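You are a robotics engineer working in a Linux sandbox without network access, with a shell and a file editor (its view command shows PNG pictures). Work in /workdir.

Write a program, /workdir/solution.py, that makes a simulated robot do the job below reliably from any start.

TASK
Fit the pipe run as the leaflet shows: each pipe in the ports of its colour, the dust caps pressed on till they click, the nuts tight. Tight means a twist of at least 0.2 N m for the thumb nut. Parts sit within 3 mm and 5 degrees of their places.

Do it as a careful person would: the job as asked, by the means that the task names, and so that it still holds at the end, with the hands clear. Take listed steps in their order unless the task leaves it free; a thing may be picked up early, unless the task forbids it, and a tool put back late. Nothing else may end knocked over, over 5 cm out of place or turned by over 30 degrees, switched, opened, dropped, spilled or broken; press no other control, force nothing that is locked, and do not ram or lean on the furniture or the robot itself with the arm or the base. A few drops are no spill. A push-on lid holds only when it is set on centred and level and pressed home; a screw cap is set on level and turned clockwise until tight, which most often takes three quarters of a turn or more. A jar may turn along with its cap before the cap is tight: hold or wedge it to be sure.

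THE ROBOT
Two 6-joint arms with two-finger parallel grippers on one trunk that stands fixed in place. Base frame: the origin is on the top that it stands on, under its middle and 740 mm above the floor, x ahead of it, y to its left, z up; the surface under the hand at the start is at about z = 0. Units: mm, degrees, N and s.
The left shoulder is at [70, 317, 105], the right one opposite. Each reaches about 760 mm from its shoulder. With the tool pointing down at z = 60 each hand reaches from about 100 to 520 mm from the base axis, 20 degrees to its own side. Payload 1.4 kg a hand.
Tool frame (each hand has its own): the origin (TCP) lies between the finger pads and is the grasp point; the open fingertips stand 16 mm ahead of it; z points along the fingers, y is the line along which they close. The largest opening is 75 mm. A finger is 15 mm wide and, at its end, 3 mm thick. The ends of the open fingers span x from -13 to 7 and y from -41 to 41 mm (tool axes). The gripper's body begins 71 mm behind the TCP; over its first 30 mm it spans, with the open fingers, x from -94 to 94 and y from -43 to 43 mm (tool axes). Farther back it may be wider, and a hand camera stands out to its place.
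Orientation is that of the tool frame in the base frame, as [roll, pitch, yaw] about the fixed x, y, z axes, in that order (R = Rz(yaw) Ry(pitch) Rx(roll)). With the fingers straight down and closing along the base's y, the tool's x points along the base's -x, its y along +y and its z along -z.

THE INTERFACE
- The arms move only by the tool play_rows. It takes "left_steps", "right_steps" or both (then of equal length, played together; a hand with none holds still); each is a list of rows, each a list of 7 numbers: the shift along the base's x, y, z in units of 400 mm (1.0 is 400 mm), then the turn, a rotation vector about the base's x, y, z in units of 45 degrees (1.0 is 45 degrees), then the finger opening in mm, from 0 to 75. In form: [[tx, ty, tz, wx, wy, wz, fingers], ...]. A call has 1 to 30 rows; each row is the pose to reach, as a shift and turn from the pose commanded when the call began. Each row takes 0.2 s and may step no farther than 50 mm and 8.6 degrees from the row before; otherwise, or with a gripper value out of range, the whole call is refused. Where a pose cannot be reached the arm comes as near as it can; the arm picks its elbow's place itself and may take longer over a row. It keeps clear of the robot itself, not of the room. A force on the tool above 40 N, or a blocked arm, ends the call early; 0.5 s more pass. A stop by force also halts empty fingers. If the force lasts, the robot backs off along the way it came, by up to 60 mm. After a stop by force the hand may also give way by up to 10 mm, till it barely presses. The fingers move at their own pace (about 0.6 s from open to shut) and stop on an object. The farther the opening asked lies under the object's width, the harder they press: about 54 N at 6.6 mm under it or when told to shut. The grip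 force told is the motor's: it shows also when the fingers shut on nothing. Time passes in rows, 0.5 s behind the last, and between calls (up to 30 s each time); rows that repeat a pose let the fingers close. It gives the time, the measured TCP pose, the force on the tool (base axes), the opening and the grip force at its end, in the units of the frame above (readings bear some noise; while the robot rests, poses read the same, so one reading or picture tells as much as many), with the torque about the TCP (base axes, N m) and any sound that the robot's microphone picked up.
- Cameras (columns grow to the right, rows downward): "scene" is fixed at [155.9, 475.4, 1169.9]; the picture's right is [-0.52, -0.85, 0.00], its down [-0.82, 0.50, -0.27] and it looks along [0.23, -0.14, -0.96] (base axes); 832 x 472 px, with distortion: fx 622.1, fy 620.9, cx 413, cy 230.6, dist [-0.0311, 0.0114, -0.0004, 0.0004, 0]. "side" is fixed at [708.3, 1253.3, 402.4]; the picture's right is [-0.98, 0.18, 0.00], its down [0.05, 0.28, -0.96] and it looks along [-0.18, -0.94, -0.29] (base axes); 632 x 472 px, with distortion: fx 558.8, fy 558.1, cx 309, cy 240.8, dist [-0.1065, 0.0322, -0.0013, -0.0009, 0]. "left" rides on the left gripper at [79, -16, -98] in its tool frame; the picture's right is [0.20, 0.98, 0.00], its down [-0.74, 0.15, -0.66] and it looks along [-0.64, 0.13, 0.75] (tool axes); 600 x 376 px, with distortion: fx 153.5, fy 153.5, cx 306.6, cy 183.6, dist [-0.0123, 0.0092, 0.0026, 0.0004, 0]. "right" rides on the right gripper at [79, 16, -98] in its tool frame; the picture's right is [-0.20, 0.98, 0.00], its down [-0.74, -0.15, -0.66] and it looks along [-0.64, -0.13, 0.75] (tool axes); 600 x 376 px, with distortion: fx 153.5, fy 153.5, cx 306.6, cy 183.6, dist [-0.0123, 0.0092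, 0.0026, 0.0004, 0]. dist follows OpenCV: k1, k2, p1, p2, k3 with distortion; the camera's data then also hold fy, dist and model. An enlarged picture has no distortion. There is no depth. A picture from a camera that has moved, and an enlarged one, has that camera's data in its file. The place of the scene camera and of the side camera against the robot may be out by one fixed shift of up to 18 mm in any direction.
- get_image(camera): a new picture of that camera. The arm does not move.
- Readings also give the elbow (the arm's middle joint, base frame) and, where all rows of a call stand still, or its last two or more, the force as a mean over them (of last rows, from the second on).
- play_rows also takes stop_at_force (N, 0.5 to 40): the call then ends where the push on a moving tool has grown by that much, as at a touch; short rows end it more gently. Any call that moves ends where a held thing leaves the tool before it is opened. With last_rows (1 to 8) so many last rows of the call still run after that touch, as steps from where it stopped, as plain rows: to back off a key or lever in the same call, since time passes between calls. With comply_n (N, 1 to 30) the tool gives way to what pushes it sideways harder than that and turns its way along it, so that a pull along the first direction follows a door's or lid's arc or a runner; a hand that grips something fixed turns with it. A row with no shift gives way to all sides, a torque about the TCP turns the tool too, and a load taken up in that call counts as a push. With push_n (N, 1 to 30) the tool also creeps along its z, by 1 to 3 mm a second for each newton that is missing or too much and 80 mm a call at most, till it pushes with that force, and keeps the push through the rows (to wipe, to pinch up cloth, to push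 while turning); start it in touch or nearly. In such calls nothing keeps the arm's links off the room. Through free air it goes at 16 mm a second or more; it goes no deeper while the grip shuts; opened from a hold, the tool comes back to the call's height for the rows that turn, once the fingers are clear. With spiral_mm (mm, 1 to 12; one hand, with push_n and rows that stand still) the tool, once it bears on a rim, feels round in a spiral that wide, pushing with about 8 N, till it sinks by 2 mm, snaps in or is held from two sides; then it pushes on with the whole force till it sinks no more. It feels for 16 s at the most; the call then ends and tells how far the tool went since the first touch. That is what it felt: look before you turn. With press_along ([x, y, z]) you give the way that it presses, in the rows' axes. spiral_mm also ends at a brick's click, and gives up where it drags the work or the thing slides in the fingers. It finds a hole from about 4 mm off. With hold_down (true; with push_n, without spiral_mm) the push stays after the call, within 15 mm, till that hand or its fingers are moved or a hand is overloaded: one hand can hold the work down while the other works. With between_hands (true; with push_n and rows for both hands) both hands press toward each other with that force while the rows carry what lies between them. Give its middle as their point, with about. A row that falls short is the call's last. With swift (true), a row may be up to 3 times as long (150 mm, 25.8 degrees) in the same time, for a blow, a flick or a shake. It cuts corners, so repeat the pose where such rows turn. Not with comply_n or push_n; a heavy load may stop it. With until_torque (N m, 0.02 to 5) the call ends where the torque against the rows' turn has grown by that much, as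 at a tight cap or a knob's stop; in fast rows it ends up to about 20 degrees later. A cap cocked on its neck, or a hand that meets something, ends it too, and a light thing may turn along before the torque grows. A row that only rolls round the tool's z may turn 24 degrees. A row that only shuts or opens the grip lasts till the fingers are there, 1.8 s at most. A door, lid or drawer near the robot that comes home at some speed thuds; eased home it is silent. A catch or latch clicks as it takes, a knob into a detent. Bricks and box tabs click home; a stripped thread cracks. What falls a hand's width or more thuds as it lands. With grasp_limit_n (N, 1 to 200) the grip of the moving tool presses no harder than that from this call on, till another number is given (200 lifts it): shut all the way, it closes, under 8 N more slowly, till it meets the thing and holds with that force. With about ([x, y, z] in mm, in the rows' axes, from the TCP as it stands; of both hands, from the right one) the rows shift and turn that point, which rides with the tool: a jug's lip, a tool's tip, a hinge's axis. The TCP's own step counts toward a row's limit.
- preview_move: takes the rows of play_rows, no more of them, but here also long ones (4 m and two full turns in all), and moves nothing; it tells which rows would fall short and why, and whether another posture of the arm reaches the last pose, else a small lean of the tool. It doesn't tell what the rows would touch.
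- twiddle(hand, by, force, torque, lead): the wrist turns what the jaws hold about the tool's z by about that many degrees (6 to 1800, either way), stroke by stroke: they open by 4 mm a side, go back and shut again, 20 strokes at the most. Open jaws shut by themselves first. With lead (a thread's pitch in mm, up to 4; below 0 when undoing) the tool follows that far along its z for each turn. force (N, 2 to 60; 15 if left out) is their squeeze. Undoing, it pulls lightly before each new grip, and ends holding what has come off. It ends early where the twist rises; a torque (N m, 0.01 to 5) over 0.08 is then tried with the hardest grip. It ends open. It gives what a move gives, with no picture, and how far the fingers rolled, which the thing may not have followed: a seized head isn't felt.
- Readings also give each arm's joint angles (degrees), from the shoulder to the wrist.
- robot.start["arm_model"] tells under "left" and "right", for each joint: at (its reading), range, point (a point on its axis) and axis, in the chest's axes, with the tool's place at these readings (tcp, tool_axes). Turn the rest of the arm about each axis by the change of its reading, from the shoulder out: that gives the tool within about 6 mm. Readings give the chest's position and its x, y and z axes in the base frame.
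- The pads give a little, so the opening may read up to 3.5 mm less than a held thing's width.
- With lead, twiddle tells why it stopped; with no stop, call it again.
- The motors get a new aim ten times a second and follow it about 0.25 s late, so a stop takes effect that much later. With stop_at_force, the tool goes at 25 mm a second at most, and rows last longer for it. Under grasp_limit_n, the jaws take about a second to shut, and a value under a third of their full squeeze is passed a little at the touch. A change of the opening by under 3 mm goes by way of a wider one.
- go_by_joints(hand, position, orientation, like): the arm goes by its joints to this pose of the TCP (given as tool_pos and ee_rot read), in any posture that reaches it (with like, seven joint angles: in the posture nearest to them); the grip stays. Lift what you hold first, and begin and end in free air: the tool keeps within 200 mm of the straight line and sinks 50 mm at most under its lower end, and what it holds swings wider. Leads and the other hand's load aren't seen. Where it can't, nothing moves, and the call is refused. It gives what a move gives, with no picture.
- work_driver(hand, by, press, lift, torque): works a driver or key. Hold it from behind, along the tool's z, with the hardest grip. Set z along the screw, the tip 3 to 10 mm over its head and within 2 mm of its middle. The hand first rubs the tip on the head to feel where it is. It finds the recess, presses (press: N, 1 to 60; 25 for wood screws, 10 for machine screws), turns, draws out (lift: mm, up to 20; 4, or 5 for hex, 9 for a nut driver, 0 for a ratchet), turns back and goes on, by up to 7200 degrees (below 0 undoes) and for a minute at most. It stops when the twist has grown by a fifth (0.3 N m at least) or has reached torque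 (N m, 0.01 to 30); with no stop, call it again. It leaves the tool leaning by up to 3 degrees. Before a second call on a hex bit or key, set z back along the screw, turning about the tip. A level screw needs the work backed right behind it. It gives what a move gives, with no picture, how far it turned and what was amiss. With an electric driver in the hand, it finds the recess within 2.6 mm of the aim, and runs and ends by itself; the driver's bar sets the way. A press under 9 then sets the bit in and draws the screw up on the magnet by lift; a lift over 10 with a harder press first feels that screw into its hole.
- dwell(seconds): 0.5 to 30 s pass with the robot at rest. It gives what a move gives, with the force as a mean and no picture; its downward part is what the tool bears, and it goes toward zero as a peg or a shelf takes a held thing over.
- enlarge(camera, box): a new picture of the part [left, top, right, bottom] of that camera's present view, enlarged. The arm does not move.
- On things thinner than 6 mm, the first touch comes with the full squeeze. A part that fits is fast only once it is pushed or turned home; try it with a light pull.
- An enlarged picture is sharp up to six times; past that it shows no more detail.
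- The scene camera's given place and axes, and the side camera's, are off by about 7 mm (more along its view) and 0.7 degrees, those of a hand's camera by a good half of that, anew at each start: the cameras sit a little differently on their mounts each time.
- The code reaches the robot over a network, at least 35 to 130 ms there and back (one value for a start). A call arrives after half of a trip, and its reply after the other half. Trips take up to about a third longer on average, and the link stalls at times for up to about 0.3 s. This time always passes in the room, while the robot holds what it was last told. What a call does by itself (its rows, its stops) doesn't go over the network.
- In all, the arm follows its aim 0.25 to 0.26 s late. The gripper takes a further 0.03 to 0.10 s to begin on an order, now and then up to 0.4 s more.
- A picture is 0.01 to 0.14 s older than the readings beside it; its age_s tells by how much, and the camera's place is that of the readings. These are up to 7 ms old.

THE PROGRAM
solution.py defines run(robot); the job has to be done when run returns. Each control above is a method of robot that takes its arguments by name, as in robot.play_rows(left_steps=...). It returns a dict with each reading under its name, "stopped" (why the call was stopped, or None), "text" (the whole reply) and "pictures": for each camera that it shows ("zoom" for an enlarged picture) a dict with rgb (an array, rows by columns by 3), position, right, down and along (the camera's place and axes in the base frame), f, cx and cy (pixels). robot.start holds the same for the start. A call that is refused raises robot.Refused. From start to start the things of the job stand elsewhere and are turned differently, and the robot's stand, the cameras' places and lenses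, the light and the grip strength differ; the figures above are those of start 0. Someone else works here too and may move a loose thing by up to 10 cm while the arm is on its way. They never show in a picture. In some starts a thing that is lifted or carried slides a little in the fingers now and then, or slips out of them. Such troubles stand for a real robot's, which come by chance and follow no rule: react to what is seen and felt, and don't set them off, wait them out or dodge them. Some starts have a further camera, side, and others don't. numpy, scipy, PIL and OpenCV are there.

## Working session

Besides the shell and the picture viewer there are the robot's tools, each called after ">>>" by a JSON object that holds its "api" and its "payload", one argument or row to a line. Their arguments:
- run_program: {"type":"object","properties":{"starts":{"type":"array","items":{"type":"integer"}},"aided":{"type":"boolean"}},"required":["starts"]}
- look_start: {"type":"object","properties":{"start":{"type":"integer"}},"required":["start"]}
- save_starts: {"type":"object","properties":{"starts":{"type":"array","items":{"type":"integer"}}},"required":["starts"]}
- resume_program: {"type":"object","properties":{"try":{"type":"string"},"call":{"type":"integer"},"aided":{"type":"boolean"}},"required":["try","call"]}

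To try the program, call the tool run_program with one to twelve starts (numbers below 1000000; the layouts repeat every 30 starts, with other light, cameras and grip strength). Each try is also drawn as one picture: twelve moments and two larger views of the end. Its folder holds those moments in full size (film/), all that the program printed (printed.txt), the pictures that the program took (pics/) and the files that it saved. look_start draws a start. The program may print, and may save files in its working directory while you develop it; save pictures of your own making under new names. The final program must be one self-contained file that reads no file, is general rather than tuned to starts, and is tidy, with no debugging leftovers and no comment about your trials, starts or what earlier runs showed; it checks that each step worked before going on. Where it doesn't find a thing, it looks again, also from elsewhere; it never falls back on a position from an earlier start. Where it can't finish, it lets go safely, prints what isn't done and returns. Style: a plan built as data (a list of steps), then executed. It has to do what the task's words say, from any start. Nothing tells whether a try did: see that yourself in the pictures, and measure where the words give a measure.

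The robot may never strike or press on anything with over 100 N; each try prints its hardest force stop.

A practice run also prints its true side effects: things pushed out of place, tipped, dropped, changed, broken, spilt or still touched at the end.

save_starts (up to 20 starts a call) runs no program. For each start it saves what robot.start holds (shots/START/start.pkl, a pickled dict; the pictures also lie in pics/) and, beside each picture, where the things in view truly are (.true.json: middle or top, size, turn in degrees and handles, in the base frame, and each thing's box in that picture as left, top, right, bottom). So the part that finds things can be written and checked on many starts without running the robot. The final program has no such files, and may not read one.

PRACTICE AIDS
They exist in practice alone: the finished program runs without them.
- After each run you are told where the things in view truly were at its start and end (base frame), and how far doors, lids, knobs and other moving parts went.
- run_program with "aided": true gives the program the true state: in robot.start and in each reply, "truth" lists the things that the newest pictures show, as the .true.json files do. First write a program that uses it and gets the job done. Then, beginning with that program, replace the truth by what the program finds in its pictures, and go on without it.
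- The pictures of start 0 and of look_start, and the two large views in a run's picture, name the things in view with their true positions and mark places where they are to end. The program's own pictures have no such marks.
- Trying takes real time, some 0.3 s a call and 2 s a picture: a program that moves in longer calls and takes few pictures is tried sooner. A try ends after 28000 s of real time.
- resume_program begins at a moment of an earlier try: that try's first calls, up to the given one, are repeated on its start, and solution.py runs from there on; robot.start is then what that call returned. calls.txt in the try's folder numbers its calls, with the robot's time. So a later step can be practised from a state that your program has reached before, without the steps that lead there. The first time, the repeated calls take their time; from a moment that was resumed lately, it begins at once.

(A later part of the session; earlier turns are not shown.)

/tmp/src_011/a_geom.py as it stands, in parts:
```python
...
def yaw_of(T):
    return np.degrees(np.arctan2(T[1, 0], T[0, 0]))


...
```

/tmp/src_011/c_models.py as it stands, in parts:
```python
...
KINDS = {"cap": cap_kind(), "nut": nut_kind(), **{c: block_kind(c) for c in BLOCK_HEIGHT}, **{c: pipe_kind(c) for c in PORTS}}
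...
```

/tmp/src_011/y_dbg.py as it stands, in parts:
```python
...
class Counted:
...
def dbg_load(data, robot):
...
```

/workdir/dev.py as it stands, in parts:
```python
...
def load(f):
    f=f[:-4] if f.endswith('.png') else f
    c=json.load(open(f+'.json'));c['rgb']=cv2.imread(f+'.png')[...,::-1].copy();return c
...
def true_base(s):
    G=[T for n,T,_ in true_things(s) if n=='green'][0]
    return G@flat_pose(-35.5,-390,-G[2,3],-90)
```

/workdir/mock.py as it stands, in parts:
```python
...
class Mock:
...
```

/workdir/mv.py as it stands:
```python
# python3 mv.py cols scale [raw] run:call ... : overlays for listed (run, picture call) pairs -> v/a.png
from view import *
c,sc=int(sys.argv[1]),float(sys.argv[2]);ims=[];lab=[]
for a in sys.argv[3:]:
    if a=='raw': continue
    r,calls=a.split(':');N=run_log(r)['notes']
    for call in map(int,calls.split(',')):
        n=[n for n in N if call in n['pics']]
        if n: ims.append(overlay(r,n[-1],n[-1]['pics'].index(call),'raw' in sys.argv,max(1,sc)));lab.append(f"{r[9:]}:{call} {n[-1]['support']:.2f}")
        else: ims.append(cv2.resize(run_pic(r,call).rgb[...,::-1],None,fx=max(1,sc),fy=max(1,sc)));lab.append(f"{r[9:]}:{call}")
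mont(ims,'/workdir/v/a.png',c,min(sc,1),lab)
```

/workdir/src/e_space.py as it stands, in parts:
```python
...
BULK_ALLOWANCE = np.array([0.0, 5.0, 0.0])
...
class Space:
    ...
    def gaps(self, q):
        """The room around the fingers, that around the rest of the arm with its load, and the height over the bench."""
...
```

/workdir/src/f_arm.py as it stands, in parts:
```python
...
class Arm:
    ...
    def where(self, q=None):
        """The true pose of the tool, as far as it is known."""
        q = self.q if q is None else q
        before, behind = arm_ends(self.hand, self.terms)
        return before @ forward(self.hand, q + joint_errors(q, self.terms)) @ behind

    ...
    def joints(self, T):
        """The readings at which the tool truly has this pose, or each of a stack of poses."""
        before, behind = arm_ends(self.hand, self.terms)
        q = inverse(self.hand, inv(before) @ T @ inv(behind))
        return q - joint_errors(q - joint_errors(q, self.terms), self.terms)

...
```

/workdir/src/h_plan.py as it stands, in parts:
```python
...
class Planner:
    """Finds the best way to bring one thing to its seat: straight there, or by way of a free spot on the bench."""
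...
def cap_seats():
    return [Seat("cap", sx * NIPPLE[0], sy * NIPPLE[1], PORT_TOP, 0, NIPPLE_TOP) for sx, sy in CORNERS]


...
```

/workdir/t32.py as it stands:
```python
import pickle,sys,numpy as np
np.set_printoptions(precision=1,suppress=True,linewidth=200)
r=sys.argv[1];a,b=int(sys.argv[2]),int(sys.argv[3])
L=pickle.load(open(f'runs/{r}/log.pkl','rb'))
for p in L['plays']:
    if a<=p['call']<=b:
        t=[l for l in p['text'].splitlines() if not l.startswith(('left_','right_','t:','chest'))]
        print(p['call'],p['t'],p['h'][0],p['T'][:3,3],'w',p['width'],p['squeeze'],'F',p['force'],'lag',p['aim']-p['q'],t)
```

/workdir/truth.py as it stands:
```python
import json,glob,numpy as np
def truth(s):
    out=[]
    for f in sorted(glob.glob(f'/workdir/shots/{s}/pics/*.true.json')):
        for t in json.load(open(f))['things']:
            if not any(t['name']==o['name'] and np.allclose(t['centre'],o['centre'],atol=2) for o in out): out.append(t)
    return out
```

```bash
cd /workdir && f(){ sed -n "/^\[$2 /,/^\[$3 /p" runs/013_start$1/log.txt | grep -v "^left\|^right"| cut -c1-${4:-150}; echo; }; f 13 860 876; f 17 768 779; f 11 727 740; f 12 732 741; f 3 961 965; f 1 86 89; f 17 245 251;  f 17 498 519; f 11 562 568
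```

```text
[860 1118s] nut pulled 7.09 0.50 [-6.8  2.1 -8.8] ['heard: snap']
[862 1120s] stroke 27 [   0.     0.  -167.5]
[867 1130s] correct l base plate pic [867] ok sup 0.63 n 200 moved [-0.4 -0.1 -0.4  0.3  0.2 -0.1] at [301. 180.  -0.]
[868 1131s] grasp miss [-3.82 -0.19 17.72] push 3.11
[869 1133s] grasp miss [-2.74 -0.43 17.02] push 17.62
[869 1133s] TROUBLE nut something is in the way of the fingers at the thumb nut
[871 1135s] stroke 27 [   0.     0.  -167.5]
[875 1139s] correct l base plate pic [875] ok sup 0.61 n 203 moved [ 0.3  0.3  0.3  0.2 -0.1  0. ] at [301. 180.   0.]
[876 1141s] grasp miss [-4.16  0.61 16.53] push 10.76

[768 1032s] nut pulled 5.75 1.23 [-8.2  4.1 -7.8] ['heard: snap']
[770 1035s] stroke 27 [  5.5   -1.09 157.41]
[775 1045s] correct l base plate pic [775] ok sup 0.60 n 97 moved [-0.5  1.  -0.6  0.2  0.1  0.2] at [305.  74.  -0.]
[776 1046s] grasp miss [-4.2  -0.77 18.04] push 0.62
[777 1048s] grasp miss [-3.9  -0.89 17.91] push 13.41
[777 1048s] TROUBLE nut something is in the way of the fingers at the thumb nut
[779 1050s] stroke 27 [  5.24  -1.4  149.92]

[727 901s] correct l cream block pic [727] ok sup 0.65 n 149 moved [-0.1 -0.9 -0.4  0.3 -0.1  0. ] at [305. 334.  82.]
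[727 901s] SEATED cream block [-0.47 -0.28]
[727 901s] SNAP 15 thumb nut
[727 901s] plan thumb nut direct left 4.66 relay None
[727 901s] carry left [ 0. -8.  0.] [-1.25  0.   21.82] from [ 176. -102.   -0.] to [361. 425.  98.]
[731 915s] shows thumb nut (0.01 1.00) (0.00 0.92)
[731 915s] correct l thumb nut pic [731] NO sup 0.55 n 120 moved [ 1.7 -0.   0.6 -0.  -0.   0. ] at [ 177. -102.    1.]
[731 915s] TROUBLE Lost the thumb nut is not where it was
[737 925s] shows thumb nut (1.00 1.00) (0.00 1.00)
[737 925s] identify l thumb nut pic [737] ok sup 0.48 n 73 moved [-0.3  1.5 -0.5  0.1 -0.  -0. ] at [ 176. -101.   -0.]
[737 925s] plan thumb nut direct left 4.60 relay None
[737 925s] carry left [ 0. -8.  0.] [-1.25  0.   21.82] from [ 176. -101.   -0.] to [361. 425.  98.]
[740 938s] shows thumb nut (0.24 1.00) (0.00 1.00)

[732 1007s] correct r cream block pic [732] ok sup 0.66 n 105 moved [-0.  -0.7 -0.2 -0.1  0.4  0.2] at [305. 127.  82.]
[732 1007s] SEATED cream block [ 0.18 -0.54]
[732 1007s] SNAP 15 thumb nut
[732 1007s] plan thumb nut direct left 4.07 relay None
[732 1007s] carry left [ 0. -4.  0.] [-0.63  0.   21.45] from [169. -89.   0.] to [361. 217.  98.]
[738 1029s] correct l thumb nut pic [738] ok sup 0.57 n 119 moved [ 1.1  1.5  0.5 -0.  -0.   0. ] at [170. -88.   0.]
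[740 1031s] shows thumb nut (0.00 1.00) (0.00 0.92)
[740 1031s] correct l thumb nut pic [740] NO sup 0.55 n 124 moved [-2.2 -0.5  0.3 -0.  -0.1  0. ] at [168. -89.   0.]
[740 1031s] TROUBLE Lost the thumb nut is not where it was
[746 1041s] shows thumb nut (0.99 1.00) (0.00 1.00)
[746 1041s] identify l thumb nut pic [746] ok sup 0.55 n 78 moved [ 2.7  2.8 -0.6 -0.   0.  -0. ] at [166. -88.  -1.]
[746 1041s] plan thumb nut direct left 4.17 relay None
[746 1041s] carry left [ 0. -4.  0.] [-0.63  0.   21.45] from [166. -88.   0.] to [361. 217.  98.]
[749 1051s] correct l thumb nut pic [749] ok sup 0.59 n 111 moved [ 2.7  0.1  0.4 -0.  -0.   0. ] at [169. -88.   0.]
[751 1053s] shows thumb nut (0.00 1.00) (0.00 0.83)
[751 1053s] correct l thumb nut pic [751] NO sup 0.56 n 127 moved [-0.5  0.1  0.3 -0.  -0.   0. ] at [168. -88.   0.]
[751 1053s] TROUBLE Lost the thumb nut is not where it was
[757 1063s] shows thumb nut (1.00 1.00) (0.00 1.00)
[757 1063s] identify l thumb nut pic [757] ok sup 0.55 n 71 moved [-0.4 -0.6  0.4 -0.   0.  -0. ] at [169. -87.   0.]
[757 1063s] plan thumb nut direct left 4.13 relay None
[757 1063s] carry left [ 0. -4.  0.] [-0.63  0.   21.45] from [169. -87.   0.] to [361. 217.  98.]
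[760 1073s] correct l thumb nut pic [760] ok sup 0.59 n 115 moved [-0.2 -1.1  0.5 -0.   0.  -0. ] at [169. -88.   1.]
[762 1075s] correct l thumb nut pic [762] ok sup 0.56 n 129 moved [ 0.1  0.9  0.2 -0.   0.   0. ] at [169. -87.   0.]
[763 1077s] grasp miss [-1.37  0.01  2.72] push 0.50
[764 1078s] grasp miss [-0.83  0.88 -2.49] push -0.94
[765 1079s] grasp miss [ 0.    0.43 -2.42] push -9.07
[766 1081s] grasp miss [-0.13  0.2  -1.96] push -10.15
[767 1082s] grasp miss [-0.09 -0.12 -0.49] push -10.40
[768 1083s] closed 25.80 59.90 off [ 0.05  0.   -0.5   0.   -0.15 -0.  ]
[770 1086s] hold across 1.19 sup 0.39 [ 1.06  0.01  0.57 -0.01 -0.66 -0.  ] 
[770 1086s] correct l thumb nut pic [770] ok sup 0.38 n 114 moved [ 0.9 -0.   0.6  0.  -0.2  0. ] at [168. -86.  26.]
[770 1086s] off plan [-0.81 -0.   -0.96 -0.   -0.33  0.  ] room [17.36 11.01] gap [  4.25  25.   101.55]
[774 1092s] hold across 0.30 sup 0.63 [ 0.56  0.11 -0.26 -0.11 -0.41  0.  ] 
[774 1092s] correct l thumb nut pic [774] ok sup 0.61 n 107 moved [ 0.2 -0.1 -0.2 -0.  -0.1  0. ] at [360. 217. 124.]
[775 1092s] correct l base plate pic [775] ok sup 0.69 n 187 moved [ 0.4 -0.9  0.2 -0.4 -0.1 -0. ] at [304. 172.   0.]
[777 1094s] hold across 0.23 sup 0.65 [ 0.71  0.04 -0.58 -0.04 -0.49  0.  ] 
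[777 1094s] correct l thumb nut pic [777] ok sup 0.64 n 108 moved [ 0.2  0.  -0.1 -0.  -0.1  0. ] at [361. 217. 115.]
[778 1094s] correct l base plate pic [778] ok sup 0.72 n 178 moved [ 0.4  0.2 -0.2 -0.1 -0.   0. ] at [305. 172.  -0.]
[779 1096s] step 12.50 miss [-0.22 -0.51 13.4 ] lag [ 0.28  1.08  0.1  -0.68  0.57 -0.96] F [-2.7  0.8  1.2] push 1.02
[780 1097s] step 12.50 miss [-0.12 -0.2  11.91] lag [ 0.28  0.95  0.1  -0.42  0.66 -0.85] F [-2.9 -1.  -0.1] push 0.40
[781 1098s] step 9.91 miss [-0.05 -0.16 10.69] lag [ 0.28  1.1   0.1  -0.42  0.7  -0.89] F [-1.8  1.1  0.5] push 1.11
[782 1100s] step 8.69 miss [ 0.05 -0.11  8.38] lag [ 0.28  1.03  0.1  -0.42  0.35 -0.92] F [-3.7  0.5 -0.5] push 0.75
[783 1101s] step 6.38 miss [-0.62  0.03  7.01] lag [ 0.28  1.21  0.01 -0.5   0.35 -0.85] F [-6.7  1.6  0.1] push 1.60
[784 1102s] step 5.01 miss [-0.61  0.03  6.7 ] lag [ 0.28  1.53  0.01 -0.62  0.35 -0.37] F [-6.4  2.  -0.1] push 3.13
[786 1106s] nut pulled 7.00 0.61 [ -9.1   3.8 -10.2] ['heard: snap']
[788 1109s] stroke 27 [  -0.    0. -160.]
[793 1119s] correct l base plate pic [793] ok sup 0.70 n 245 moved [-0.3 -0.   0.5  0.3 -0.  -0.1] at [305. 172.   1.]
[794 1121s] grasp miss [-1.8   0.18  0.09] push -6.67
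[796 1129s] turned 0.54 twist 0.22 lag [-0.38 -1.07  0.89 -0.62 -0.66 -1.87] M [0.07, -0.28, 0.1] 26.10 29.80
[800 1144s] turned 1.08 twist 0.22 lag [-0.46 -1.15  0.78 -0.48 -0.47 -1.89] M [0.09, -0.33, 0.08] 25.80 24.40
[804 1160s] turned 1.62 twist 0.25 lag [-0.37 -1.19  0.98 -0.69 -0.65 -2.03] M [-0.03, -0.25, 0.06] 25.90 29.10
[808 1176s] turned 2.17 twist 0.17 lag [-0.55 -1.08  0.96 -0.72 -0.56 -1.6 ] M [0.06, -0.2, 0.09] 25.80 29.20
[812 1191s] turned 2.71 twist 0.20 lag [-0.37 -1.31  0.84 -0.65 -0.65 -1.78] M [0.09, -0.31, 0.08] 26.00 28.70
[816 1207s] turned 3.25 twist 0.25 lag [-0.46 -1.19  1.05 -0.74 -0.62 -2.04] M [0.0, -0.41, 0.13] 25.90 28.90
[820 1222s] turned 3.79 twist 0.26 lag [-0.3  -1.24  1.03 -0.76 -0.76 -2.1 ] M [-0.03, -0.37, 0.08] 25.90 29.10
[824 1238s] turned 4.33 twist 0.22 lag [-0.4  -0.96  0.79 -0.59 -0.69 -1.9 ] M [-0.09, -0.28, 0.1] 26.10 28.50
[828 1250s] turned 4.52 twist 0.19 lag [-0.43  0.84 -1.03  0.47 -0.32 -1.71] M [0.25, 0.22, 0.06] 25.70 28.00
[829 1253s] turned 4.71 twist 0.15 lag [-0.37  0.76 -0.97  0.15  0.51 -1.51] M [0.04, -0.19, 0.1] 25.70 28.30
[830 1256s] turned 4.88 twist 0.24 lag [-0.48 -1.24  0.95 -0.89 -0.79 -2.02] M [0.04, -0.38, 0.06] 25.70 28.30
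[834 1268s] turned 5.06 twist 0.19 lag [-0.48  0.95 -1.09  0.56 -0.53 -1.7 ] M [0.16, 0.28, 0.08] 26.10 29.50
[835 1271s] turned 5.25 twist 0.15 lag [-0.39  0.87 -1.02  0.45 -0.54 -1.49] M [0.07, -0.2, 0.06] 26.10 29.30
[836 1274s] turned 5.42 twist 0.23 lag [-0.5  -1.03  0.85 -0.61 -0.48 -1.95] M [-0.04, -0.4, 0.09] 26.10 29.30
[840 1286s] turned 5.60 twist 0.16 lag [-0.47  0.95 -0.94  0.55 -0.56 -1.52] M [0.03, 0.16, 0.11] 25.80 24.30
[841 1289s] turned 5.79 twist 0.12 lag [-0.43  1.05 -1.06  0.56 -0.49 -1.3 ] M [0.13, -0.22, 0.11] 25.80 23.70
[842 1292s] turned 5.96 twist 0.41 lag [-0.57 -1.05  0.97 -0.59 -0.4  -2.99] M [0.08, 0.16, 0.4] 25.80 29.20
[846 1303s] twist 0.44 turned 0.28 0.37
[847 1304s] twist 0.80 turned 1.12 0.58
[851 1309s] correct l base plate pic [851] ok sup 0.58 n 207 moved [ 2.5  0.7 -0.2  0.3 -0.4  0.1] at [306. 170.  -0.]
[852 1309s] correct l thumb nut pic [852] ok sup 0.66 n 95 moved [ 0.5 -0.3 -1.1  0.3  0.5 -0. ] at [362. 217.  97.]
[852 1309s] SEATED thumb nut [-1.07]
[852 1309s] SNAP 16 thumb nut
[852 1309s] plan thumb nut direct right 7.89 relay None
[852 1309s] carry right [  0. -32.   0.] [-4.77  0.   22.28] from [ 278. -273.   -0.] to [361. 127.  98.]
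[857 1322s] correct r thumb nut pic [857] ok sup 0.65 n 108 moved [-1.1 -0.1 -0.3 -0.   0.1  0. ] at [ 277. -273.   -0.]
[859 1324s] correct r thumb nut pic [859] ok sup 0.68 n 120 moved [-0.4 -0.1  0.3  0.   0.   0. ] at [ 277. -273.    0.]
[860 1325s] grasp miss [-1.39 -0.4   1.57] push 1.54
[861 1327s] grasp miss [0.28 0.14 0.02] push 1.34
[862 1328s] closed 25.30 59.90 off [ 0.25 -0.   -0.12 -0.   -0.18 -0.  ]
[864 1330s] hold across 0.82 sup 0.72 [ 2.04 -0.01 -0.12  0.03 -0.13  0.  ] 
[864 1330s] correct r thumb nut pic [864] ok sup 0.70 n 102 moved [ 0.5  0.1  0.3  0.   0.1 -0. ] at [ 276. -273.   27.]
[864 1330s] off plan [-0.39  0.09 -0.12 -0.   -0.1   0.  ] room [33.65 23.65] gap [  4.2   25.   102.24]
[868 1337s] hold across 0.20 sup 0.72 [ 0.96 -0.03 -0.26  0.08  0.13 -0.  ] 
[868 1337s] correct r thumb nut pic [868] ok sup 0.72 n 102 moved [ 0.2  0.1 -0.1  0.   0.1 -0. ] at [358. 123. 116.]
[869 1337s] correct r base plate pic [869] ok sup 0.59 n 91 moved [ 2.1 -2.2 -2.6 -0.6 -0.3  0.1] at [303. 170.  -3.]
[871 1339s] hold across 0.12 sup 0.73 [ 1.35 -0.03 -0.67  0.06 -0.38 -0.  ] 
[871 1339s] correct r thumb nut pic [871] ok sup 0.70 n 103 moved [ 0.3  0.  -0.1  0.  -0.1 -0. ] at [359. 126. 111.]
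[872 1339s] correct r base plate pic [872] ok sup 0.66 n 110 moved [-1.1  0.9  2.  -0.1  0.   0.2] at [306. 173.   2.]
[873 1341s] step 11.50 miss [-1.08  0.63 10.84] lag [-0.28  0.92 -0.06 -0.96 -0.56  0.59] F [0.9 1.3 1.7] push -0.66
[874 1342s] step 11.50 miss [-0.03  0.1  10.86] lag [-0.28  0.69 -0.23 -0.82 -0.34  0.79] F [0.1 0.3 1.2] push -1.31
[875 1343s] step 8.86 miss [-0.01  0.1  10.89] lag [-0.28  0.91 -0.22 -0.48 -0.34  0.37] F [0.1 0.  0. ] push -0.69
[876 1345s] step 8.89 miss [ 0.71 -0.12 11.22] lag [-0.28  1.1  -0.14 -0.37 -0.34  0.37] F [1.6 1.6 3.3] push -0.16
[877 1346s] step 9.22 miss [ 0.81 -0.17 11.08] lag [-0.28  1.26 -0.11  0.77 -0.34  0.35] F [1.1 2.6 3.5] push 0.27
[878 1347s] step 9.08 miss [ 0.12 -0.06  9.87] lag [-0.28  1.45 -0.31  0.97 -0.33  0.31] F [-1.8 -2.3 -0.5] push 0.80
[879 1348s] step 7.87 miss [-0.51  0.1   7.6 ] lag [-0.28  1.47 -0.39  0.39 -0.33  0.31] F [-3.1 -1.9 -0.7] push 0.87
[880 1350s] step 5.60 miss [-0.51  0.07  7.  ] lag [-0.28  1.65 -0.39 -0.72 -0.33  0.28] F [-7.6 -8.7 -3.7] push 1.37
[881 1351s] step 5.00 miss [-0.41 -0.    7.11] lag [-0.28  1.88 -0.35 -0.84 -0.33  0.24] F [-4.9 -5.6  0.2] push 2.01
[882 1352s] step 5.11 miss [-0.41  0.08  7.1 ] lag [-0.28  2.13 -0.35 -0.93 -0.33 -0.42] F [-5.  -5.7  1.3] push 2.69
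[883 1354s] step 5.10 miss [-0.45  0.23  7.02] lag [-0.28  2.37 -0.36 -1.03 -0.33 -0.21] F [-4.1 -4.5  4.3] push 3.36
[885 1358s] nut pulled 7.19 0.78 [-5.9 -9.5 -7.7] ['heard: snap']
[887 1361s] stroke 12 [ -48.95   -1.07 -170.71]
[887 1361s] TROUBLE nut the right arm cannot go straight on
[889 1364s] stroke 12 [ -48.95   -1.07 -170.71]
[893 1371s] correct r base plate pic [893] ok sup 0.72 n 187 moved [ 0.2 -0.2 -0.6  0.3 -0.   0.1] at [305. 172.  -1.]
[894 1373s] grasp miss [ 0.68 -1.07 -1.  ] push 0.69
[896 1378s] turned 0.23 twist 0.13 lag [ 0.49  2.14 -2.72  1.75 -0.99 -1.24] M [-0.05, 0.14, 0.09] 26.00 29.10
[900 1387s] turned 0.46 twist 0.16 lag [ 0.5   2.29 -2.64  2.04 -0.66 -1.42] M [-0.23, 0.05, 0.12] 26.10 28.80
[904 1397s] turned 0.69 twist 0.15 lag [ 0.48  2.8  -3.81  2.49 -0.96 -1.37] M [-0.06, 0.09, 0.11] 26.30 28.80
[908 1406s] turned 0.92 twist 0.13 lag [ 0.5   1.82 -1.88  1.38 -0.78 -1.24] M [-0.16, 0.1, 0.13] 25.80 29.00
[912 1416s] turned 1.15 twist 0.19 lag [ 0.47  1.95 -1.94  1.54 -0.64 -1.53] M [-0.23, 0.01, 0.13] 25.70 29.00
[916 1426s] turned 1.38 twist 0.15 lag [ 0.58  1.83 -1.86  1.31 -1.09 -1.38] M [-0.19, 0.06, 0.13] 26.10 28.60
[920 1436s] turned 1.60 twist 0.13 lag [ 0.57  1.83 -1.95  1.48 -1.03 -1.24] M [-0.08, 0.09, 0.11] 25.70 29.00
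[924 1446s] turned 1.83 twist 0.24 lag [ 0.41  2.87 -3.97  2.61 -0.95 -1.83] M [-0.22, 0.06, 0.08] 25.70 28.70
[928 1455s] turned 2.06 twist 0.13 lag [ 0.4   2.38 -2.94  1.96 -0.68 -1.24] M [-0.21, 0.08, 0.1] 26.10 28.40
[932 1465s] turned 2.29 twist 0.17 lag [ 0.58  2.02 -2.28  1.63 -1.18 -1.45] M [-0.17, 0.08, 0.07] 26.20 29.10
[936 1475s] turned 2.52 twist 0.15 lag [ 0.5   2.42 -3.1   2.15 -0.95 -1.34] M [-0.16, 0.0, 0.09] 25.60 28.70
[940 1485s] turned 2.75 twist 0.17 lag [ 0.47  2.42 -3.23  2.44 -0.55 -1.44] M [-0.17, 0.03, 0.12] 25.90 28.10
[944 1494s] turned 2.98 twist 0.18 lag [ 0.47  2.42 -3.06  2.28 -0.65 -1.52] M [-0.23, 0.09, 0.09] 26.10 29.90
[948 1504s] turned 3.21 twist 0.11 lag [ 0.5   1.58 -1.24  0.85 -1.06 -1.15] M [-0.01, 0.13, 0.12] 26.40 29.80
[952 1513s] turned 3.44 twist 0.16 lag [ 0.49  2.52 -3.34  2.5  -0.74 -1.43] M [-0.11, 0.02, 0.12] 25.80 23.70
[956 1523s] turned 3.67 twist 0.15 lag [ 0.48  1.87 -2.    1.34 -0.97 -1.36] M [-0.12, 0.06, 0.08] 25.90 28.50
[960 1533s] turned 3.90 twist 0.16 lag [ 0.41  3.04 -4.54  3.23 -0.55 -1.43] M [-0.15, 0.03, 0.07] 26.00 29.10
[964 1543s] turned 4.12 twist 0.15 lag [ 0.52  2.34 -2.73  1.74 -1.27 -1.34] M [-0.07, 0.01, 0.1] 26.00 28.70
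[968 1553s] turned 4.35 twist 0.19 lag [ 0.42  2.61 -3.36  2.31 -0.88 -1.55] M [-0.23, 0.05, 0.12] 25.60 29.10
[972 1561s] turned 4.48 twist 0.19 lag [ 0.51  1.44 -1.27  0.92 -0.82 -1.56] M [-0.13, -0.08, 0.09] 26.00 29.30
[973 1564s] turned 4.58 twist 0.16 lag [ 0.5   2.09 -2.26  1.71 -0.76 -1.42] M [-0.21, 0.08, 0.11] 26.00 28.90
[977 1572s] turned 4.71 twist 0.10 lag [ 0.57  1.67 -1.81  1.05 -0.85 -1.12] M [0.1, -0.07, 0.09] 26.20 28.60
[978 1575s] turned 4.81 twist 0.13 lag [ 0.49  2.33 -2.84  1.81 -0.99 -1.24] M [0.01, 0.08, 0.07] 26.20 29.50
[982 1583s] turned 4.94 twist 0.16 lag [ 0.57  1.73 -1.78  1.2  -0.89 -1.39] M [-0.06, -0.05, 0.09] 25.60 29.30
[983 1585s] turned 5.04 twist 0.15 lag [ 0.52  2.4  -2.82  1.89 -0.98 -1.37] M [-0.17, 0.04, 0.1] 25.60 29.40
[987 1593s] turned 5.17 twist 0.18 lag [ 0.47  1.81 -1.96  1.43 -0.6  -1.49] M [-0.11, -0.08, 0.11] 25.70 28.80
[988 1596s] turned 5.27 twist 0.19 lag [ 0.52  2.95 -4.16  2.92 -1.01 -1.55] M [-0.2, 0.08, 0.11] 25.70 28.00
[992 1604s] turned 5.40 twist 0.13 lag [ 0.5   1.54 -1.55  1.24 -0.66 -1.24] M [0.08, -0.08, 0.13] 26.30 29.70
[993 1606s] turned 5.50 twist 0.17 lag [ 0.49  2.66 -3.62  2.72 -0.65 -1.44] M [-0.18, 0.06, 0.12] 26.30 28.90
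[997 1615s] turned 5.63 twist 0.10 lag [ 0.46  1.4  -1.23  0.66 -0.56 -1.1 ] M [0.0, -0.04, 0.09] 25.70 29.00
[998 1617s] turned 5.73 twist 0.17 lag [ 0.4   3.14 -4.67  3.2  -0.74 -1.43] M [-0.18, 0.06, 0.11] 25.80 29.00
[1002 1626s] turned 5.85 twist 0.26 lag [ 0.49  1.6  -1.56  1.2  -0.87 -1.88] M [-0.11, -0.07, 0.15] 25.50 22.90
[1003 1628s] turned 5.96 twist 0.36 lag [ 0.57  1.82 -1.75  1.59 -0.93 -2.41] M [0.06, 0.04, 0.39] 25.90 25.00
[1007 1636s] turned 6.08 twist 0.20 lag [ 0.6   1.28 -1.53  2.99 -0.68 -1.6 ] M [0.08, -0.06, 0.22] 25.40 24.20
[1008 1639s] STOPPED stopped in row 8 (right hand): the held thing left the tool; the commanded pose is now the measured one [5.  8.9 4.7] 25.20 t: 16
[1009 1640s] TROUBLE nut the right arm was stopped: stopped in row 8 (right hand): the held thing left the tool; the commanded pose is now the measure
[1011 1643s] stroke 13 [ -46.95   -4.11 -163.74]
[1015 1650s] correct r base plate pic [1015] ok sup 0.64 n 254 moved [-1.7  1.2  0.6  0.3  0.1 -0.1] at [306. 174.   1.]
[1016 1652s] grasp miss [ 0.5  -0.66  4.74] push -9.18
[1017 1653s] grasp miss [ 0.68 -0.34  1.08] push 0.50
[1019 1658s] STOPPED stopped in row 12 (right hand): the held thing left the tool; the commanded pose is now the measured one [3.9 7.8 7.8] 26.30 t: 1
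[1020 1659s] TROUBLE nut the right arm was stopped: stopped in row 12 (right hand): the held thing left the tool; the commanded pose is now the measur
[1022 1662s] TROUBLE Trouble the thumb nut does not go down tight
[1028 1671s] correct r base plate pic [1028] ok sup 0.64 n 331 moved [ 0.9 -1.3  0.4 -0.1 -0.1  0.2] at [304. 171.   0.]
[1030 1671s] shows thumb nut (0.99 0.67) (0.00 0.75)
[1030 1671s] identify r thumb nut pic [1030] NO sup 0.28 n 53 moved [-4.6  0.6 -0.4  0.  -0.1 -0. ] at [405. 203.  -0.]
[1032 1674s] correct r base plate pic [1032] ok sup 0.68 n 468 moved [ 0.   0.4  0.8 -0.   0.  -0.2] at [306. 172.   1.]
[1036 1683s] correct l base plate pic [1036] ok sup 0.68 n 412 moved [ 2.7 -1.5 -0.1 -0.2  0.1 -0.2] at [304. 169.  -0.]
[1040 1686s] correct l base plate pic [1040] ok sup 0.67 n 380 moved [ 2.4 -0.5  1.5 -0.  -0.2 -0.2] at [305. 170.   2.]
[1043 1686s] shows thumb nut (0.55 0.75) (0.00 0.58)
[1043 1686s] identify l thumb nut pic [1043] NO sup 0.14 n 86 moved [-0.3  4.8 -1.5 -0.1 -0.2  0. ] at [415.  38.  -1.]
[1048 1696s] shows thumb nut (0.79 1.00) (0.09 0.67)
[1048 1696s] identify r thumb nut pic [1048] NO sup 0.06 n 86 moved [ 0.4 -1.  -0.1  0.  -0.   0. ] at [655. -40.  -0.]
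[1052 1711s] correct l base plate pic [1052] ok sup 0.64 n 533 moved [-0.5 -1.4 -1.2 -0.2 -0.4  0.1] at [304. 173.  -1.]

[961 1619s] nut pulled 9.96 1.32 [-0.8 -2.  -9.4] ['heard: snap']
[963 1622s] stroke 27 [   0.   -0. -135.]
[963 1622s] TROUBLE nut the right arm cannot go straight on
[965 1625s] stroke 27 [   0.   -0. -135.]



[498 678s] grasp miss [-0.29  0.79  1.06] push 3.91
[499 680s] closed 21.40 58.20 off [ 0.88 -0.    1.    0.    0.25  0.  ]
[501 682s] hold across 3.26 sup 0.63 [ 2.35  0.3  -3.42 -0.36 -6.06 -0.34] SLID
[501 682s] correct r brown block pic [501] ok sup 0.65 n 143 moved [ 0.  -0.1 -0.2 -0.3 -0.3  0. ] at [  52. -152.   19.]
[504 687s] hold across 15.29 sup 0.67 [  8.25  -0.04 -13.76   0.06 -20.37  -0.09] SLID
[504 687s] correct r brown block pic [504] ok sup 0.66 n 157 moved [-0. -0. -0. -0.  0. -0.] at [100. -54.  20.]
[506 691s] step 14.84 miss [ 9.15  0.07  1.23  7.22 -0.12 21.9 ] lag [ 0.28 12.03 -8.14  1.52 -1.28  0.56] F [-0.6 -0.6  5. ] push 53.42
[507 692s] step 9.56 miss [ 5.1  -0.82  0.56  3.61 -0.6  18.77] lag [ 0.28 12.91 -8.39  2.62 -1.16  0.5 ] F [-1.5 -3.5  4.6] push 58.27
[508 694s] step 7.66 miss [-2.27 -0.13 -0.12 -3.08 -0.1  13.35] lag [ 0.28 12.77 -8.54  2.37  0.49 -0.52] F [ 0.4 -4.6  4.7] push 58.79
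[509 695s] step 4.62 miss [-1.04 -0.15 -5.12 -1.81 -0.2   8.06] lag [ 0.28 12.5  -8.84 -0.27  0.53 -0.33] F [-0.1 -3.8  6.2] push 57.14
[510 696s] step -0.53 miss [-0.23 -0.24 -8.12 -0.98 -0.29  4.85] lag [ 0.28 12.6  -9.03 -0.36  0.62 -0.33] F [-0.5 -4.2  6.9] push 57.41
[511 697s] step -3.64 miss [  0.23  -0.3  -10.4   -0.5   -0.36   2.38] lag [ 0.28 12.88 -9.22 -0.33  0.72  0.51] F [-0.3 -1.9  5.6] push 58.65
[512 698s] step -6.01 miss [  0.35  -0.15 -12.55  -0.34  -0.18  -0.18] lag [ 0.28 13.12 -9.38 -0.12  0.76  0.52] F [-0.3 -4.2  7.8] push 59.79
[513 700s] step -8.37 miss [  0.4   -0.11 -12.6   -0.28  -0.15  -0.21] lag [ 0.28 13.79 -9.53 -0.11  0.81  0.37] F [-0.4 -4.9  8.6] push 63.09
[513 700s] set down [  0.4   -0.11 -12.6   -0.28  -0.15  -0.21]
[516 704s] plan brown block direct left 4.57 relay None
[516 704s] carry left [  0. -16.   0.] [-18.48   0.    27.31] from [103. -45.   0.] to [303.  28.  58.]
[519 713s] TROUBLE Trouble the right arm fell short

[562 687s] correct l purple pipe pic [562] ok sup 0.74 n 125 moved [-1.6  0.8 -0.2 -0.  -0.1  0.3] at [340. 733.  65.]
[563 688s] grasp miss [-1.18 -2.67 -5.7 ] push -0.65
[564 690s] grasp miss [-0.2  -0.8  -4.64] push -8.57
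[565 691s] grasp miss [-0.11 -0.56 -3.12] push -9.73
[566 692s] grasp miss [-0.08 -0.43 -2.5 ] push -10.67
[567 693s] grasp miss [0.48 0.98 7.65] push -7.76
[568 695s] TROUBLE Trouble something is in the way of the fingers at the purple pipe
```

```bash
cd /workdir && python3 mv.py 3 0.8 013_start13:867,875 013_start17:775 013_start11:731,740 013_start12:740 raw; python3 t32.py 013_start17 502 506 | cut -c1-420; python3 t32.py 013_start13 863 869 | cut -c1-120
```

```text
502 684.2 r [  49.  -117.7  118.7] w 21.6 58.2 F [ 0.8  0.4 -5.1] lag [-0.1 -0.7 -1.2  3.4  1.2 -1.1] ["right joints allow a turn about the tool's z of: [140.0, -120.0]"]
503 687.2 r [103.3 -26.9  59.7] w 21.6 57.7 F [-1.4 -4.2  3.9] lag [-0.6  1.5  0.2 -3.7  0.5 -0.4] ["right joints allow a turn about the tool's z of: [120.0, -60.0]"]
505 690.1 r [105.2 -14.8  52.2] w 21.6 57.7 F [-0.8 -7.8 -2.1] lag [ 0.7 11.4 -7.9  6.  -1.2 -0.8] ['right hand out of reach, approached as far as the arm can: row 9 (row 9: the arm would meet the other arm; short by 5.0 mm and 4.0 degrees)', "right joints allow a turn about the tool's z of: [120.0, 0.0]"]
506 691.3 r [106.9  -6.   48.3] w 21.6 58.1 F [-0.6 -0.6  5. ] lag [ 0.3 12.  -8.1  1.5 -1.3  0.6] ["right joints allow a turn about the tool's z of: [120.0, -70.0]"]
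863 1121.6 l [353.8 229.3 153.6] w 34.8 0.1 F [-2.4 -1.2 -3.8] lag [ 0.6 -0.1 -1.2  0.7 -0.  -0.9] ["left joints allow a
864 1122.6 l [352.4 229.7 164.3] w 34.8 0.0 F [-4.9 -0.1 -3.8] lag [ 0.4  1.2 -1.8  1.1 -0.  -0.5] ["left joints allow a
865 1128.6 l [354.1 224.6 161.3] w 34.8 0.0 F [ 5.  -0.6  1.9] lag [ 0.6 -0.8  0.3  0.5  0.8  0.8] ["left joints allow a
866 1129.5 l [353.9 225.  148.8] w 34.8 0.1 F [4.3 0.1 1.4] lag [ 0.6 -0.8  0.5 -1.2  0.7  0.6] ["left joints allow a tu
868 1131.4 l [352.7 225.3 140.1] w 34.7 0.0 F [ 1.9  0.7 10.1] lag [ 0.4  1.4  2.  -2.5  0.9  0.5] ["left joints allow a
869 1132.6 l [353.9 225.  139.4] w 34.8 0.0 F [-8.4  0.9 12.2] lag [ 0.3  4.3  0.9 -3.2  1.2  0.6] ["left joints allow a
```

View /workdir/v/a.png

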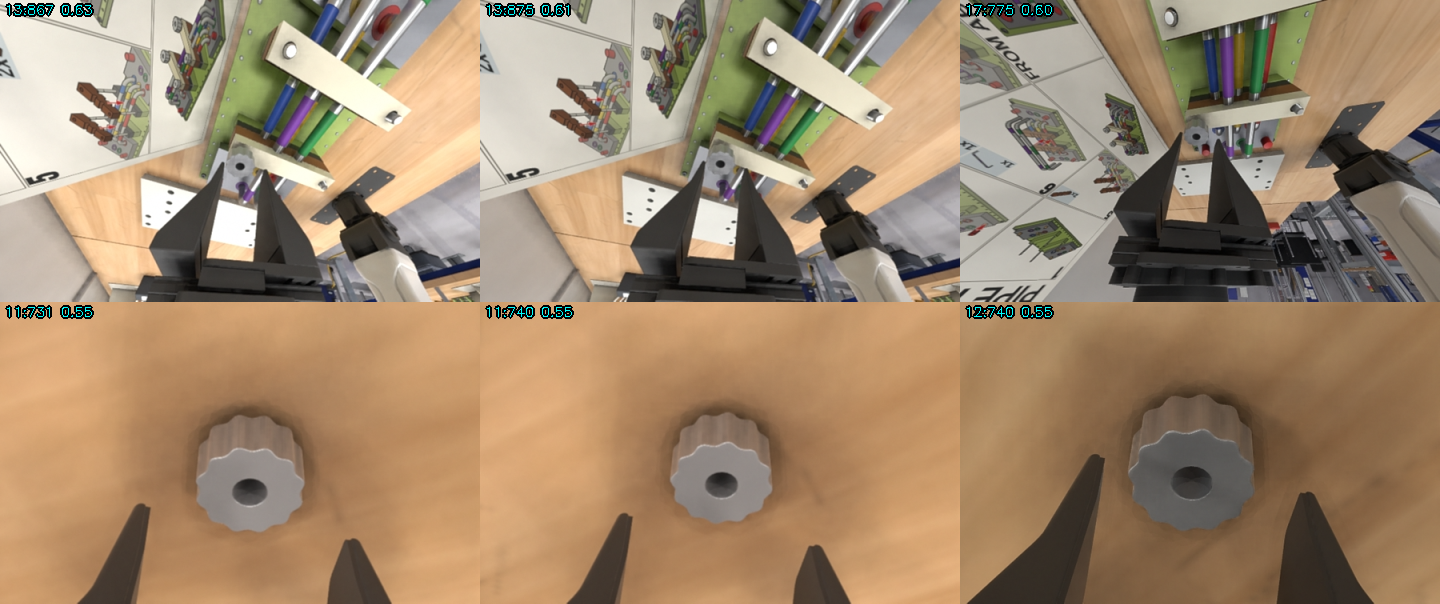

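```bash
cd /workdir && grep -v shows runs/013_start0/log.txt | cut -c1-140 | tail -42; cat dev.py | head -60; cat t19.py
```

```text
[4 5s] correct l fingers pic [4] ok sup 0.74 n 163 moved [ 7.6 -1.4 -4.2  0.1  0.1 -0.1] at [129. 419. 203.]
[6 7s] correct l fingers pic [6] ok sup 0.75 n 137 moved [-0.  -0.1  0.1 -0.1  0.  -0.1] at [132. 427. 202.]
[10 11s] correct r fingers pic [10] ok sup 0.83 n 173 moved [ 1.5 -1.4 -3.8  0.1 -0.1 -0.1] at [ 203. -277.  209.]
[12 13s] correct r fingers pic [12] ok sup 0.85 n 136 moved [ 0. -0.  0. -0. -0. -0.] at [ 205. -275.  206.]
[18 26s] ports [0.   0.98 0.   0.   0.  ]
[18 26s] ports [0.99 0.98 0.98 0.97 1.  ]
[18 26s] identify l base plate pic [18] ok sup 0.67 n 931 moved [  6.5   1.6   4.9   8.2   7.1 178.4] at [495. 290.   5.]
[22 39s] correct l base plate pic [22] ok sup 0.68 n 914 moved [ 0.1  2.   0.5  0.2 -0.  -0. ] at [496. 328.   1.]
[23 39s] correct l tray pic [23] ok sup 0.52 n 190 moved [ 0.7 -0.7  1.2  0.3  0.1  0.1] at [744. 532.   1.]
[27 39s] identify l purple pipe pic [27] ok sup 0.75 n 157 moved [ 0.4 -1.   0.1 -0.   0.3 -1.5] at [772. 557.  63.]
[28 39s] identify l green pipe pic [28] ok sup 0.61 n 148 moved [ 0.1 -3.3 -0.7 -0.1  0.4 -1.6] at [799. 584.  62.]
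[29 39s] identify l yellow pipe pic [29] ok sup 0.64 n 150 moved [-0.2 -4.1 -2.  -0.   0.8 -1.7] at [695. 479.  37.]
[30 39s] identify l blue pipe pic [30] ok sup 0.68 n 159 moved [ 2.5 -4.  -3.4 -0.7  0.9 -1.8] at [722. 506.  36.]
[31 39s] identify l red pipe pic [31] ok sup 0.75 n 206 moved [ 3.7 -4.7 -4.2  0.5 -0.4  1.5] at [637. 331.  35.]
[32 39s] identify l black block pic [32] ok sup 0.63 n 170 moved [ 2.4  2.3 -1.1  0.1 -0.   1.8] at [358. 186.  -1.]
[33 39s] identify l brown block pic [33] ok sup 0.78 n 178 moved [ 0.5 -1.6 -0.9  0.   0.2  1.6] at [382.  68.  -1.]
[34 39s] identify l brown block pic [34] NO sup 0.19 n 139 moved [-3.9 -2.6 -0.4  0.1 -0.2 -2.8] at [196.  75.  -0.]
[35 39s] identify l cream block pic [35] ok sup 0.85 n 211 moved [-0.3  4.  -0.  -0.7  0.1  1. ] at [453. 134.  -0.]
[36 39s] identify l cream block pic [36] ok sup 0.77 n 238 moved [ 1.7  0.2  0.7  0.  -0.2  0. ] at [200. 267.   1.]
[37 39s] identify l thumb nut pic [37] ok sup 0.47 n 104 moved [ 0.   1.9 -0.3 -0.   0.1 -0. ] at [261. 133.  -0.]
[38 39s] identify l thumb nut pic [38] ok sup 0.54 n 74 moved [-1.5 -1.7 -0.   0.   0.  -0. ] at [270. 414.  -0.]
[39 39s] identify l dust cap pic [39] ok sup 0.76 n 39 moved [-0.8  3.6 -2.5 -0.2  0.  -0. ] at [306.  60.  -3.]
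[40 39s] identify l dust cap pic [40] ok sup 0.81 n 39 moved [ 4.5 -8.   1.4  0.  -0.2  0. ] at [361.  13.   1.]
[41 39s] identify l dust cap pic [41] ok sup 0.97 n 24 moved [ 0.6  1.2  0.1 -0.   0.   0. ] at [132. 372.   0.]
[42 39s] identify l dust cap pic [42] ok sup 0.82 n 21 moved [-2.1  1.6 -0.   0.1  0.1 -0. ] at [  9. 163.  -0.]
[44 49s] correct l base plate pic [44] ok sup 0.64 n 1019 moved [ 0.3 -2.2 -0.  -0.2 -0.1  0. ] at [494. 334.   0.]
[48 49s] identify l black block pic [48] ok sup 0.73 n 159 moved [ 7.1 -0.8 -0.4  0.4  0.1 -0. ] at [ 382. -114.   -0.]
[49 49s] identify l brown block pic [49] ok sup 0.76 n 172 moved [-3.1 -1.9 -0.9 -0.1  0.1 -0.2] at [207.  63.  -1.]
[50 49s] identify l thumb nut pic [50] ok sup 0.46 n 117 moved [-1.   2.2 -1.   0.2 -0.   0. ] at [ 318. -173.   -1.]
[52 54s] correct l leaflet pic [52] NO sup 0.38 n 175 moved [21.6  0.2 -0.2  0.1 -0.  -0.4] at [610. 189.   5.]
[55 54s] identify l thumb nut pic [55] ok sup 0.44 n 75 moved [-0.7  2.3 -0.5  0.1  0.  -0. ] at [144. -68.  -1.]
[55 54s] SNAP 0 dust cap
[55 54s] plan dust cap direct left inf relay None
[55 54s] plan dust cap direct left inf relay None
[55 54s] plan dust cap direct left inf relay None
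[55 54s] plan dust cap direct left inf relay None
[55 54s] TROUBLE Trouble no way found to bring the dust cap to its place
[56 54s] plan dust cap direct left inf relay None
[56 54s] plan dust cap direct left inf relay None
[56 54s] plan dust cap direct left inf relay None
[56 54s] plan dust cap direct left inf relay None
[56 54s] TROUBLE Trouble no way found to bring the dust cap to its place
import pickle,sys,json,glob,time,os
for f in sorted(glob.glob('/workdir/src/[a-y]_*.py')): exec(compile(open(f).read(),f,'exec'))
from mont import mont
np.set_printoptions(precision=2,suppress=True,linewidth=200)
def load(f):
    f=f[:-4] if f.endswith('.png') else f
    c=json.load(open(f+'.json'));c['rgb']=cv2.imread(f+'.png')[...,::-1].copy();return c
def draw(p,camera,solids,T,others=(),scale=2,im=None,col=(255,0,255),spacing=5):
    if im is None: im=cv2.resize(p.rgb[...,::-1],None,fx=scale,fy=scale,interpolation=cv2.INTER_CUBIC)
    e=Edges(p,camera,solids,T,others,spacing)
    if len(e.points):
      for u,v in p.pixels(place(inv(camera)@T,e.points)): cv2.circle(im,(int(((u+.5)*scale-.5)*16),int(((v+.5)*scale-.5)*16)),12,col,-1,cv2.LINE_AA,4)
    return im
def plot(series,w=300,h=260,title='',line=True):
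    im=np.full((h,w,3),255,np.uint8);X=np.concatenate([s[0] for s in series]);Y=np.concatenate([s[1] for s in series])
    x0,x1,y0,y1=X.min(),X.max()+1e-9,Y.min(),Y.max()+1e-9
    for (x,y),c in zip(series,[(200,0,0),(0,140,255),(0,150,0),(0,0,220),(150,0,150),(0,0,0)]):
        P=np.c_[10+(np.array(x)-x0)/(x1-x0)*(w-20),h-25-(np.array(y)-y0)/(y1-y0)*(h-45)].astype(np.int32)
        if line: cv2.polylines(im,[P],False,c,1,cv2.LINE_AA)
        for p in P: cv2.circle(im,tuple(map(int,p)),2,c,-1)
    cv2.putText(im,f'{title} x {x0:.2f}..{x1:.2f} y {y0:.2f}..{y1:.2f}',(3,h-6),0,.4,(0,0,0),1,cv2.LINE_AA);return im
def LOG(s,run='008'):
    L=pickle.load(open(f'/workdir/runs/{run}_start{s}/log.pkl','rb'))
    for l in L:
        for d in l['pics']: d['rgb']=cv2.imdecode(d['rgb'],1)
    return L
from truth import truth
def true_things(s):
    out=[]
    for t in truth(s):
        n=t['name'].split();c=t['centre'];yaw=t['yaw']+(90 if t['size'][1]>t['size'][0]+5 else 0)
        if 'pipe' in n: out.append((n[0],flat_pose(c[0],c[1],t['foot_top_z'][0]+pipe_height(n[0]),yaw),t['tilt']))
        else: out.append((n[0] if 'block' in n else n[1],flat_pose(c[0],c[1],0,yaw),t['tilt']))
    return out
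def true_base(s):
    G=[T for n,T,_ in true_things(s) if n=='green'][0]
    return G@flat_pose(-35.5,-390,-G[2,3],-90)
# offline: plan all steps on true layouts
from dev import *
from mock import Mock
def true_job(s,cls=None):
    job=(cls or Lookout)(Counted(Mock(s)),[]);sc=job.scene
    sc.put(job.fixture,true_base(s),None,spread_of(1,1,1,.1,.1,.1))
    sc.put(Thing(ROOM,np.eye(4)),np.eye(4),job.fixture,np.zeros((6,6)));sc.put(job.tray,TRAY_PLACE,job.fixture,np.zeros((6,6)));sc.put(job.leaflet,shifted(LEAFLET_PLACE,(0,-8,0)),job.fixture,np.zeros((6,6)))
    for a in job.arms:
        a.q=a.rest=np.r_[a.q[0],HOME[1:]]
    for a in job.arms:
        sp=Space(sc,a,OPEN);a.q=a.rest=max([np.r_[o*SIDE[a.hand],HOME[1:]] for o in (90,60,120,30,0)],key=sp.gap)
    for n,T,tilt in true_things(s):
        t=Thing(KINDS[n],T);job.parts.append(t);sc.put(t,T,None,spread_of(1,1,1,.1,.1,.1))
    return job
if __name__=='__main__':
  exec(open('src/z_run.py').read())
  for s in map(int,sys.argv[1:]):
    job=true_job(s);out=[];t0=time.time()
    for seat in [seat for _,seats,_ in PLAN for seat in seats]:
        L=[p for p in job.parts if p.kind is seat.kind and p.parent is None];txt=seat.kind.name[:3]+':'
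        if not L: continue
        th=L[0]
        try:
            for i in range(3):
                c,final=best_carry(job.scene,job.fixture,L,seat);th=c.thing
                d=turn_of(c.grip[:3,:3]@TOOL_DOWN);txt+=f"{c.arm.hand[0]}{c.cost:.0f}"+(f"({d[0]:.0f},{d[1]:.0f})" if np.abs(d).max()>12 else '')+('' if final else '>')
                th.pose=c.goal
                if final: break
            if seat.kind is KINDS['nut']: txt+=f"s{len(best_stroke(Space(job.scene,c.arm,35,th),th.kind,raised(c.goal,3.5)))}"
        except Trouble as e: txt+='FAIL'
        th.pose,th.parent=seat.pose,job.fixture;out.append(txt)
    print(s,f'{time.time()-t0:.0f}s',' '.join(out),flush=True)
```

```bash
cd /workdir && cat > t33.py <<'E'
from dev import *
from mock import Mock
def snap(r,call,s=0):
    S=pickle.load(open(f'/workdir/runs/{r}/log.pkl','rb'))['snaps']
    call=max(c for c in S if c<=call)
    return dbg_load(S[call][1],Counted(Mock(s)))
if __name__=='__main__':
    job=snap('013_start0',55)
    from t19 import true_base
    print(job.fixture.where()[:3,3],yaw_of(job.fixture.where()),true_base(0)[:3,3],yaw_of(true_base(0)),[a.rest for a in job.arms])
    cap=[p for p in job.parts if p.kind is KINDS['cap']][0]
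    for seat in cap_seats():
        P=Planner(job.scene,job.fixture,cap,seat)
        T=job.fixture.where()@seat.pose
        for h in P.ends:
            n0=np.isfinite(h.cost).sum()
            print(T[:3,3],h.space.arm.hand,n0,end=' ')
            if n0:
                G=np.array([min((h.space.gaps(q) for q in h.joints[(slice(None),)+tuple(at)]),key=lambda g:(g+BULK_ALLOWANCE).min()) for at in np.argwhere(np.isfinite(h.cost))])
                print(G[(G+BULK_ALLOWANCE).min(1).argmax()],end='')
            print()
E
python3 t33.py; python3 t19.py 0
```

```text
[496.42 332.99   0.11] -135.01113075775953 [485.13 334.33   0.  ] -135.0 [array([ 90., -35., 110.,  80.,   0.,   0.]), array([-30., -35., 110.,  80.,   0.,   0.])]
[644.22 394.48  34.07] left 2 [  4.   -12.67  36.1 ]
[644.22 394.48  34.07] right 0 
[434.88 185.22  34.15] left 313 [ 4.   25.   38.15]
[434.88 185.22  34.15] right 0 
[557.97 480.77  34.07] left 47 [ 4.   15.06 38.07]
[557.97 480.77  34.07] right 0 
[348.63 271.5   34.15] left 381 [ 4.   25.   38.15]
[348.63 271.5   34.15] right 0 
0 31s dus:l4>l9(0,-32) bla:l8(0,-28) bla:l8>l4(0,-16) yel:l13(23,-32) blu:l9(48,-8)>l4 red:l10(-32,0) bro:l6(0,-28) bro:l5(0,-16) pur:l10(64,-7)>l3 gre:l12(72,-14)>l3 cre:l9(0,-28) cre:l9(0,-16) thu:l7(0,-24)s17 thu:l5(0,-16)s19 thu:l6(0,-16)s19 thu:l7(0,-24)s27
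```

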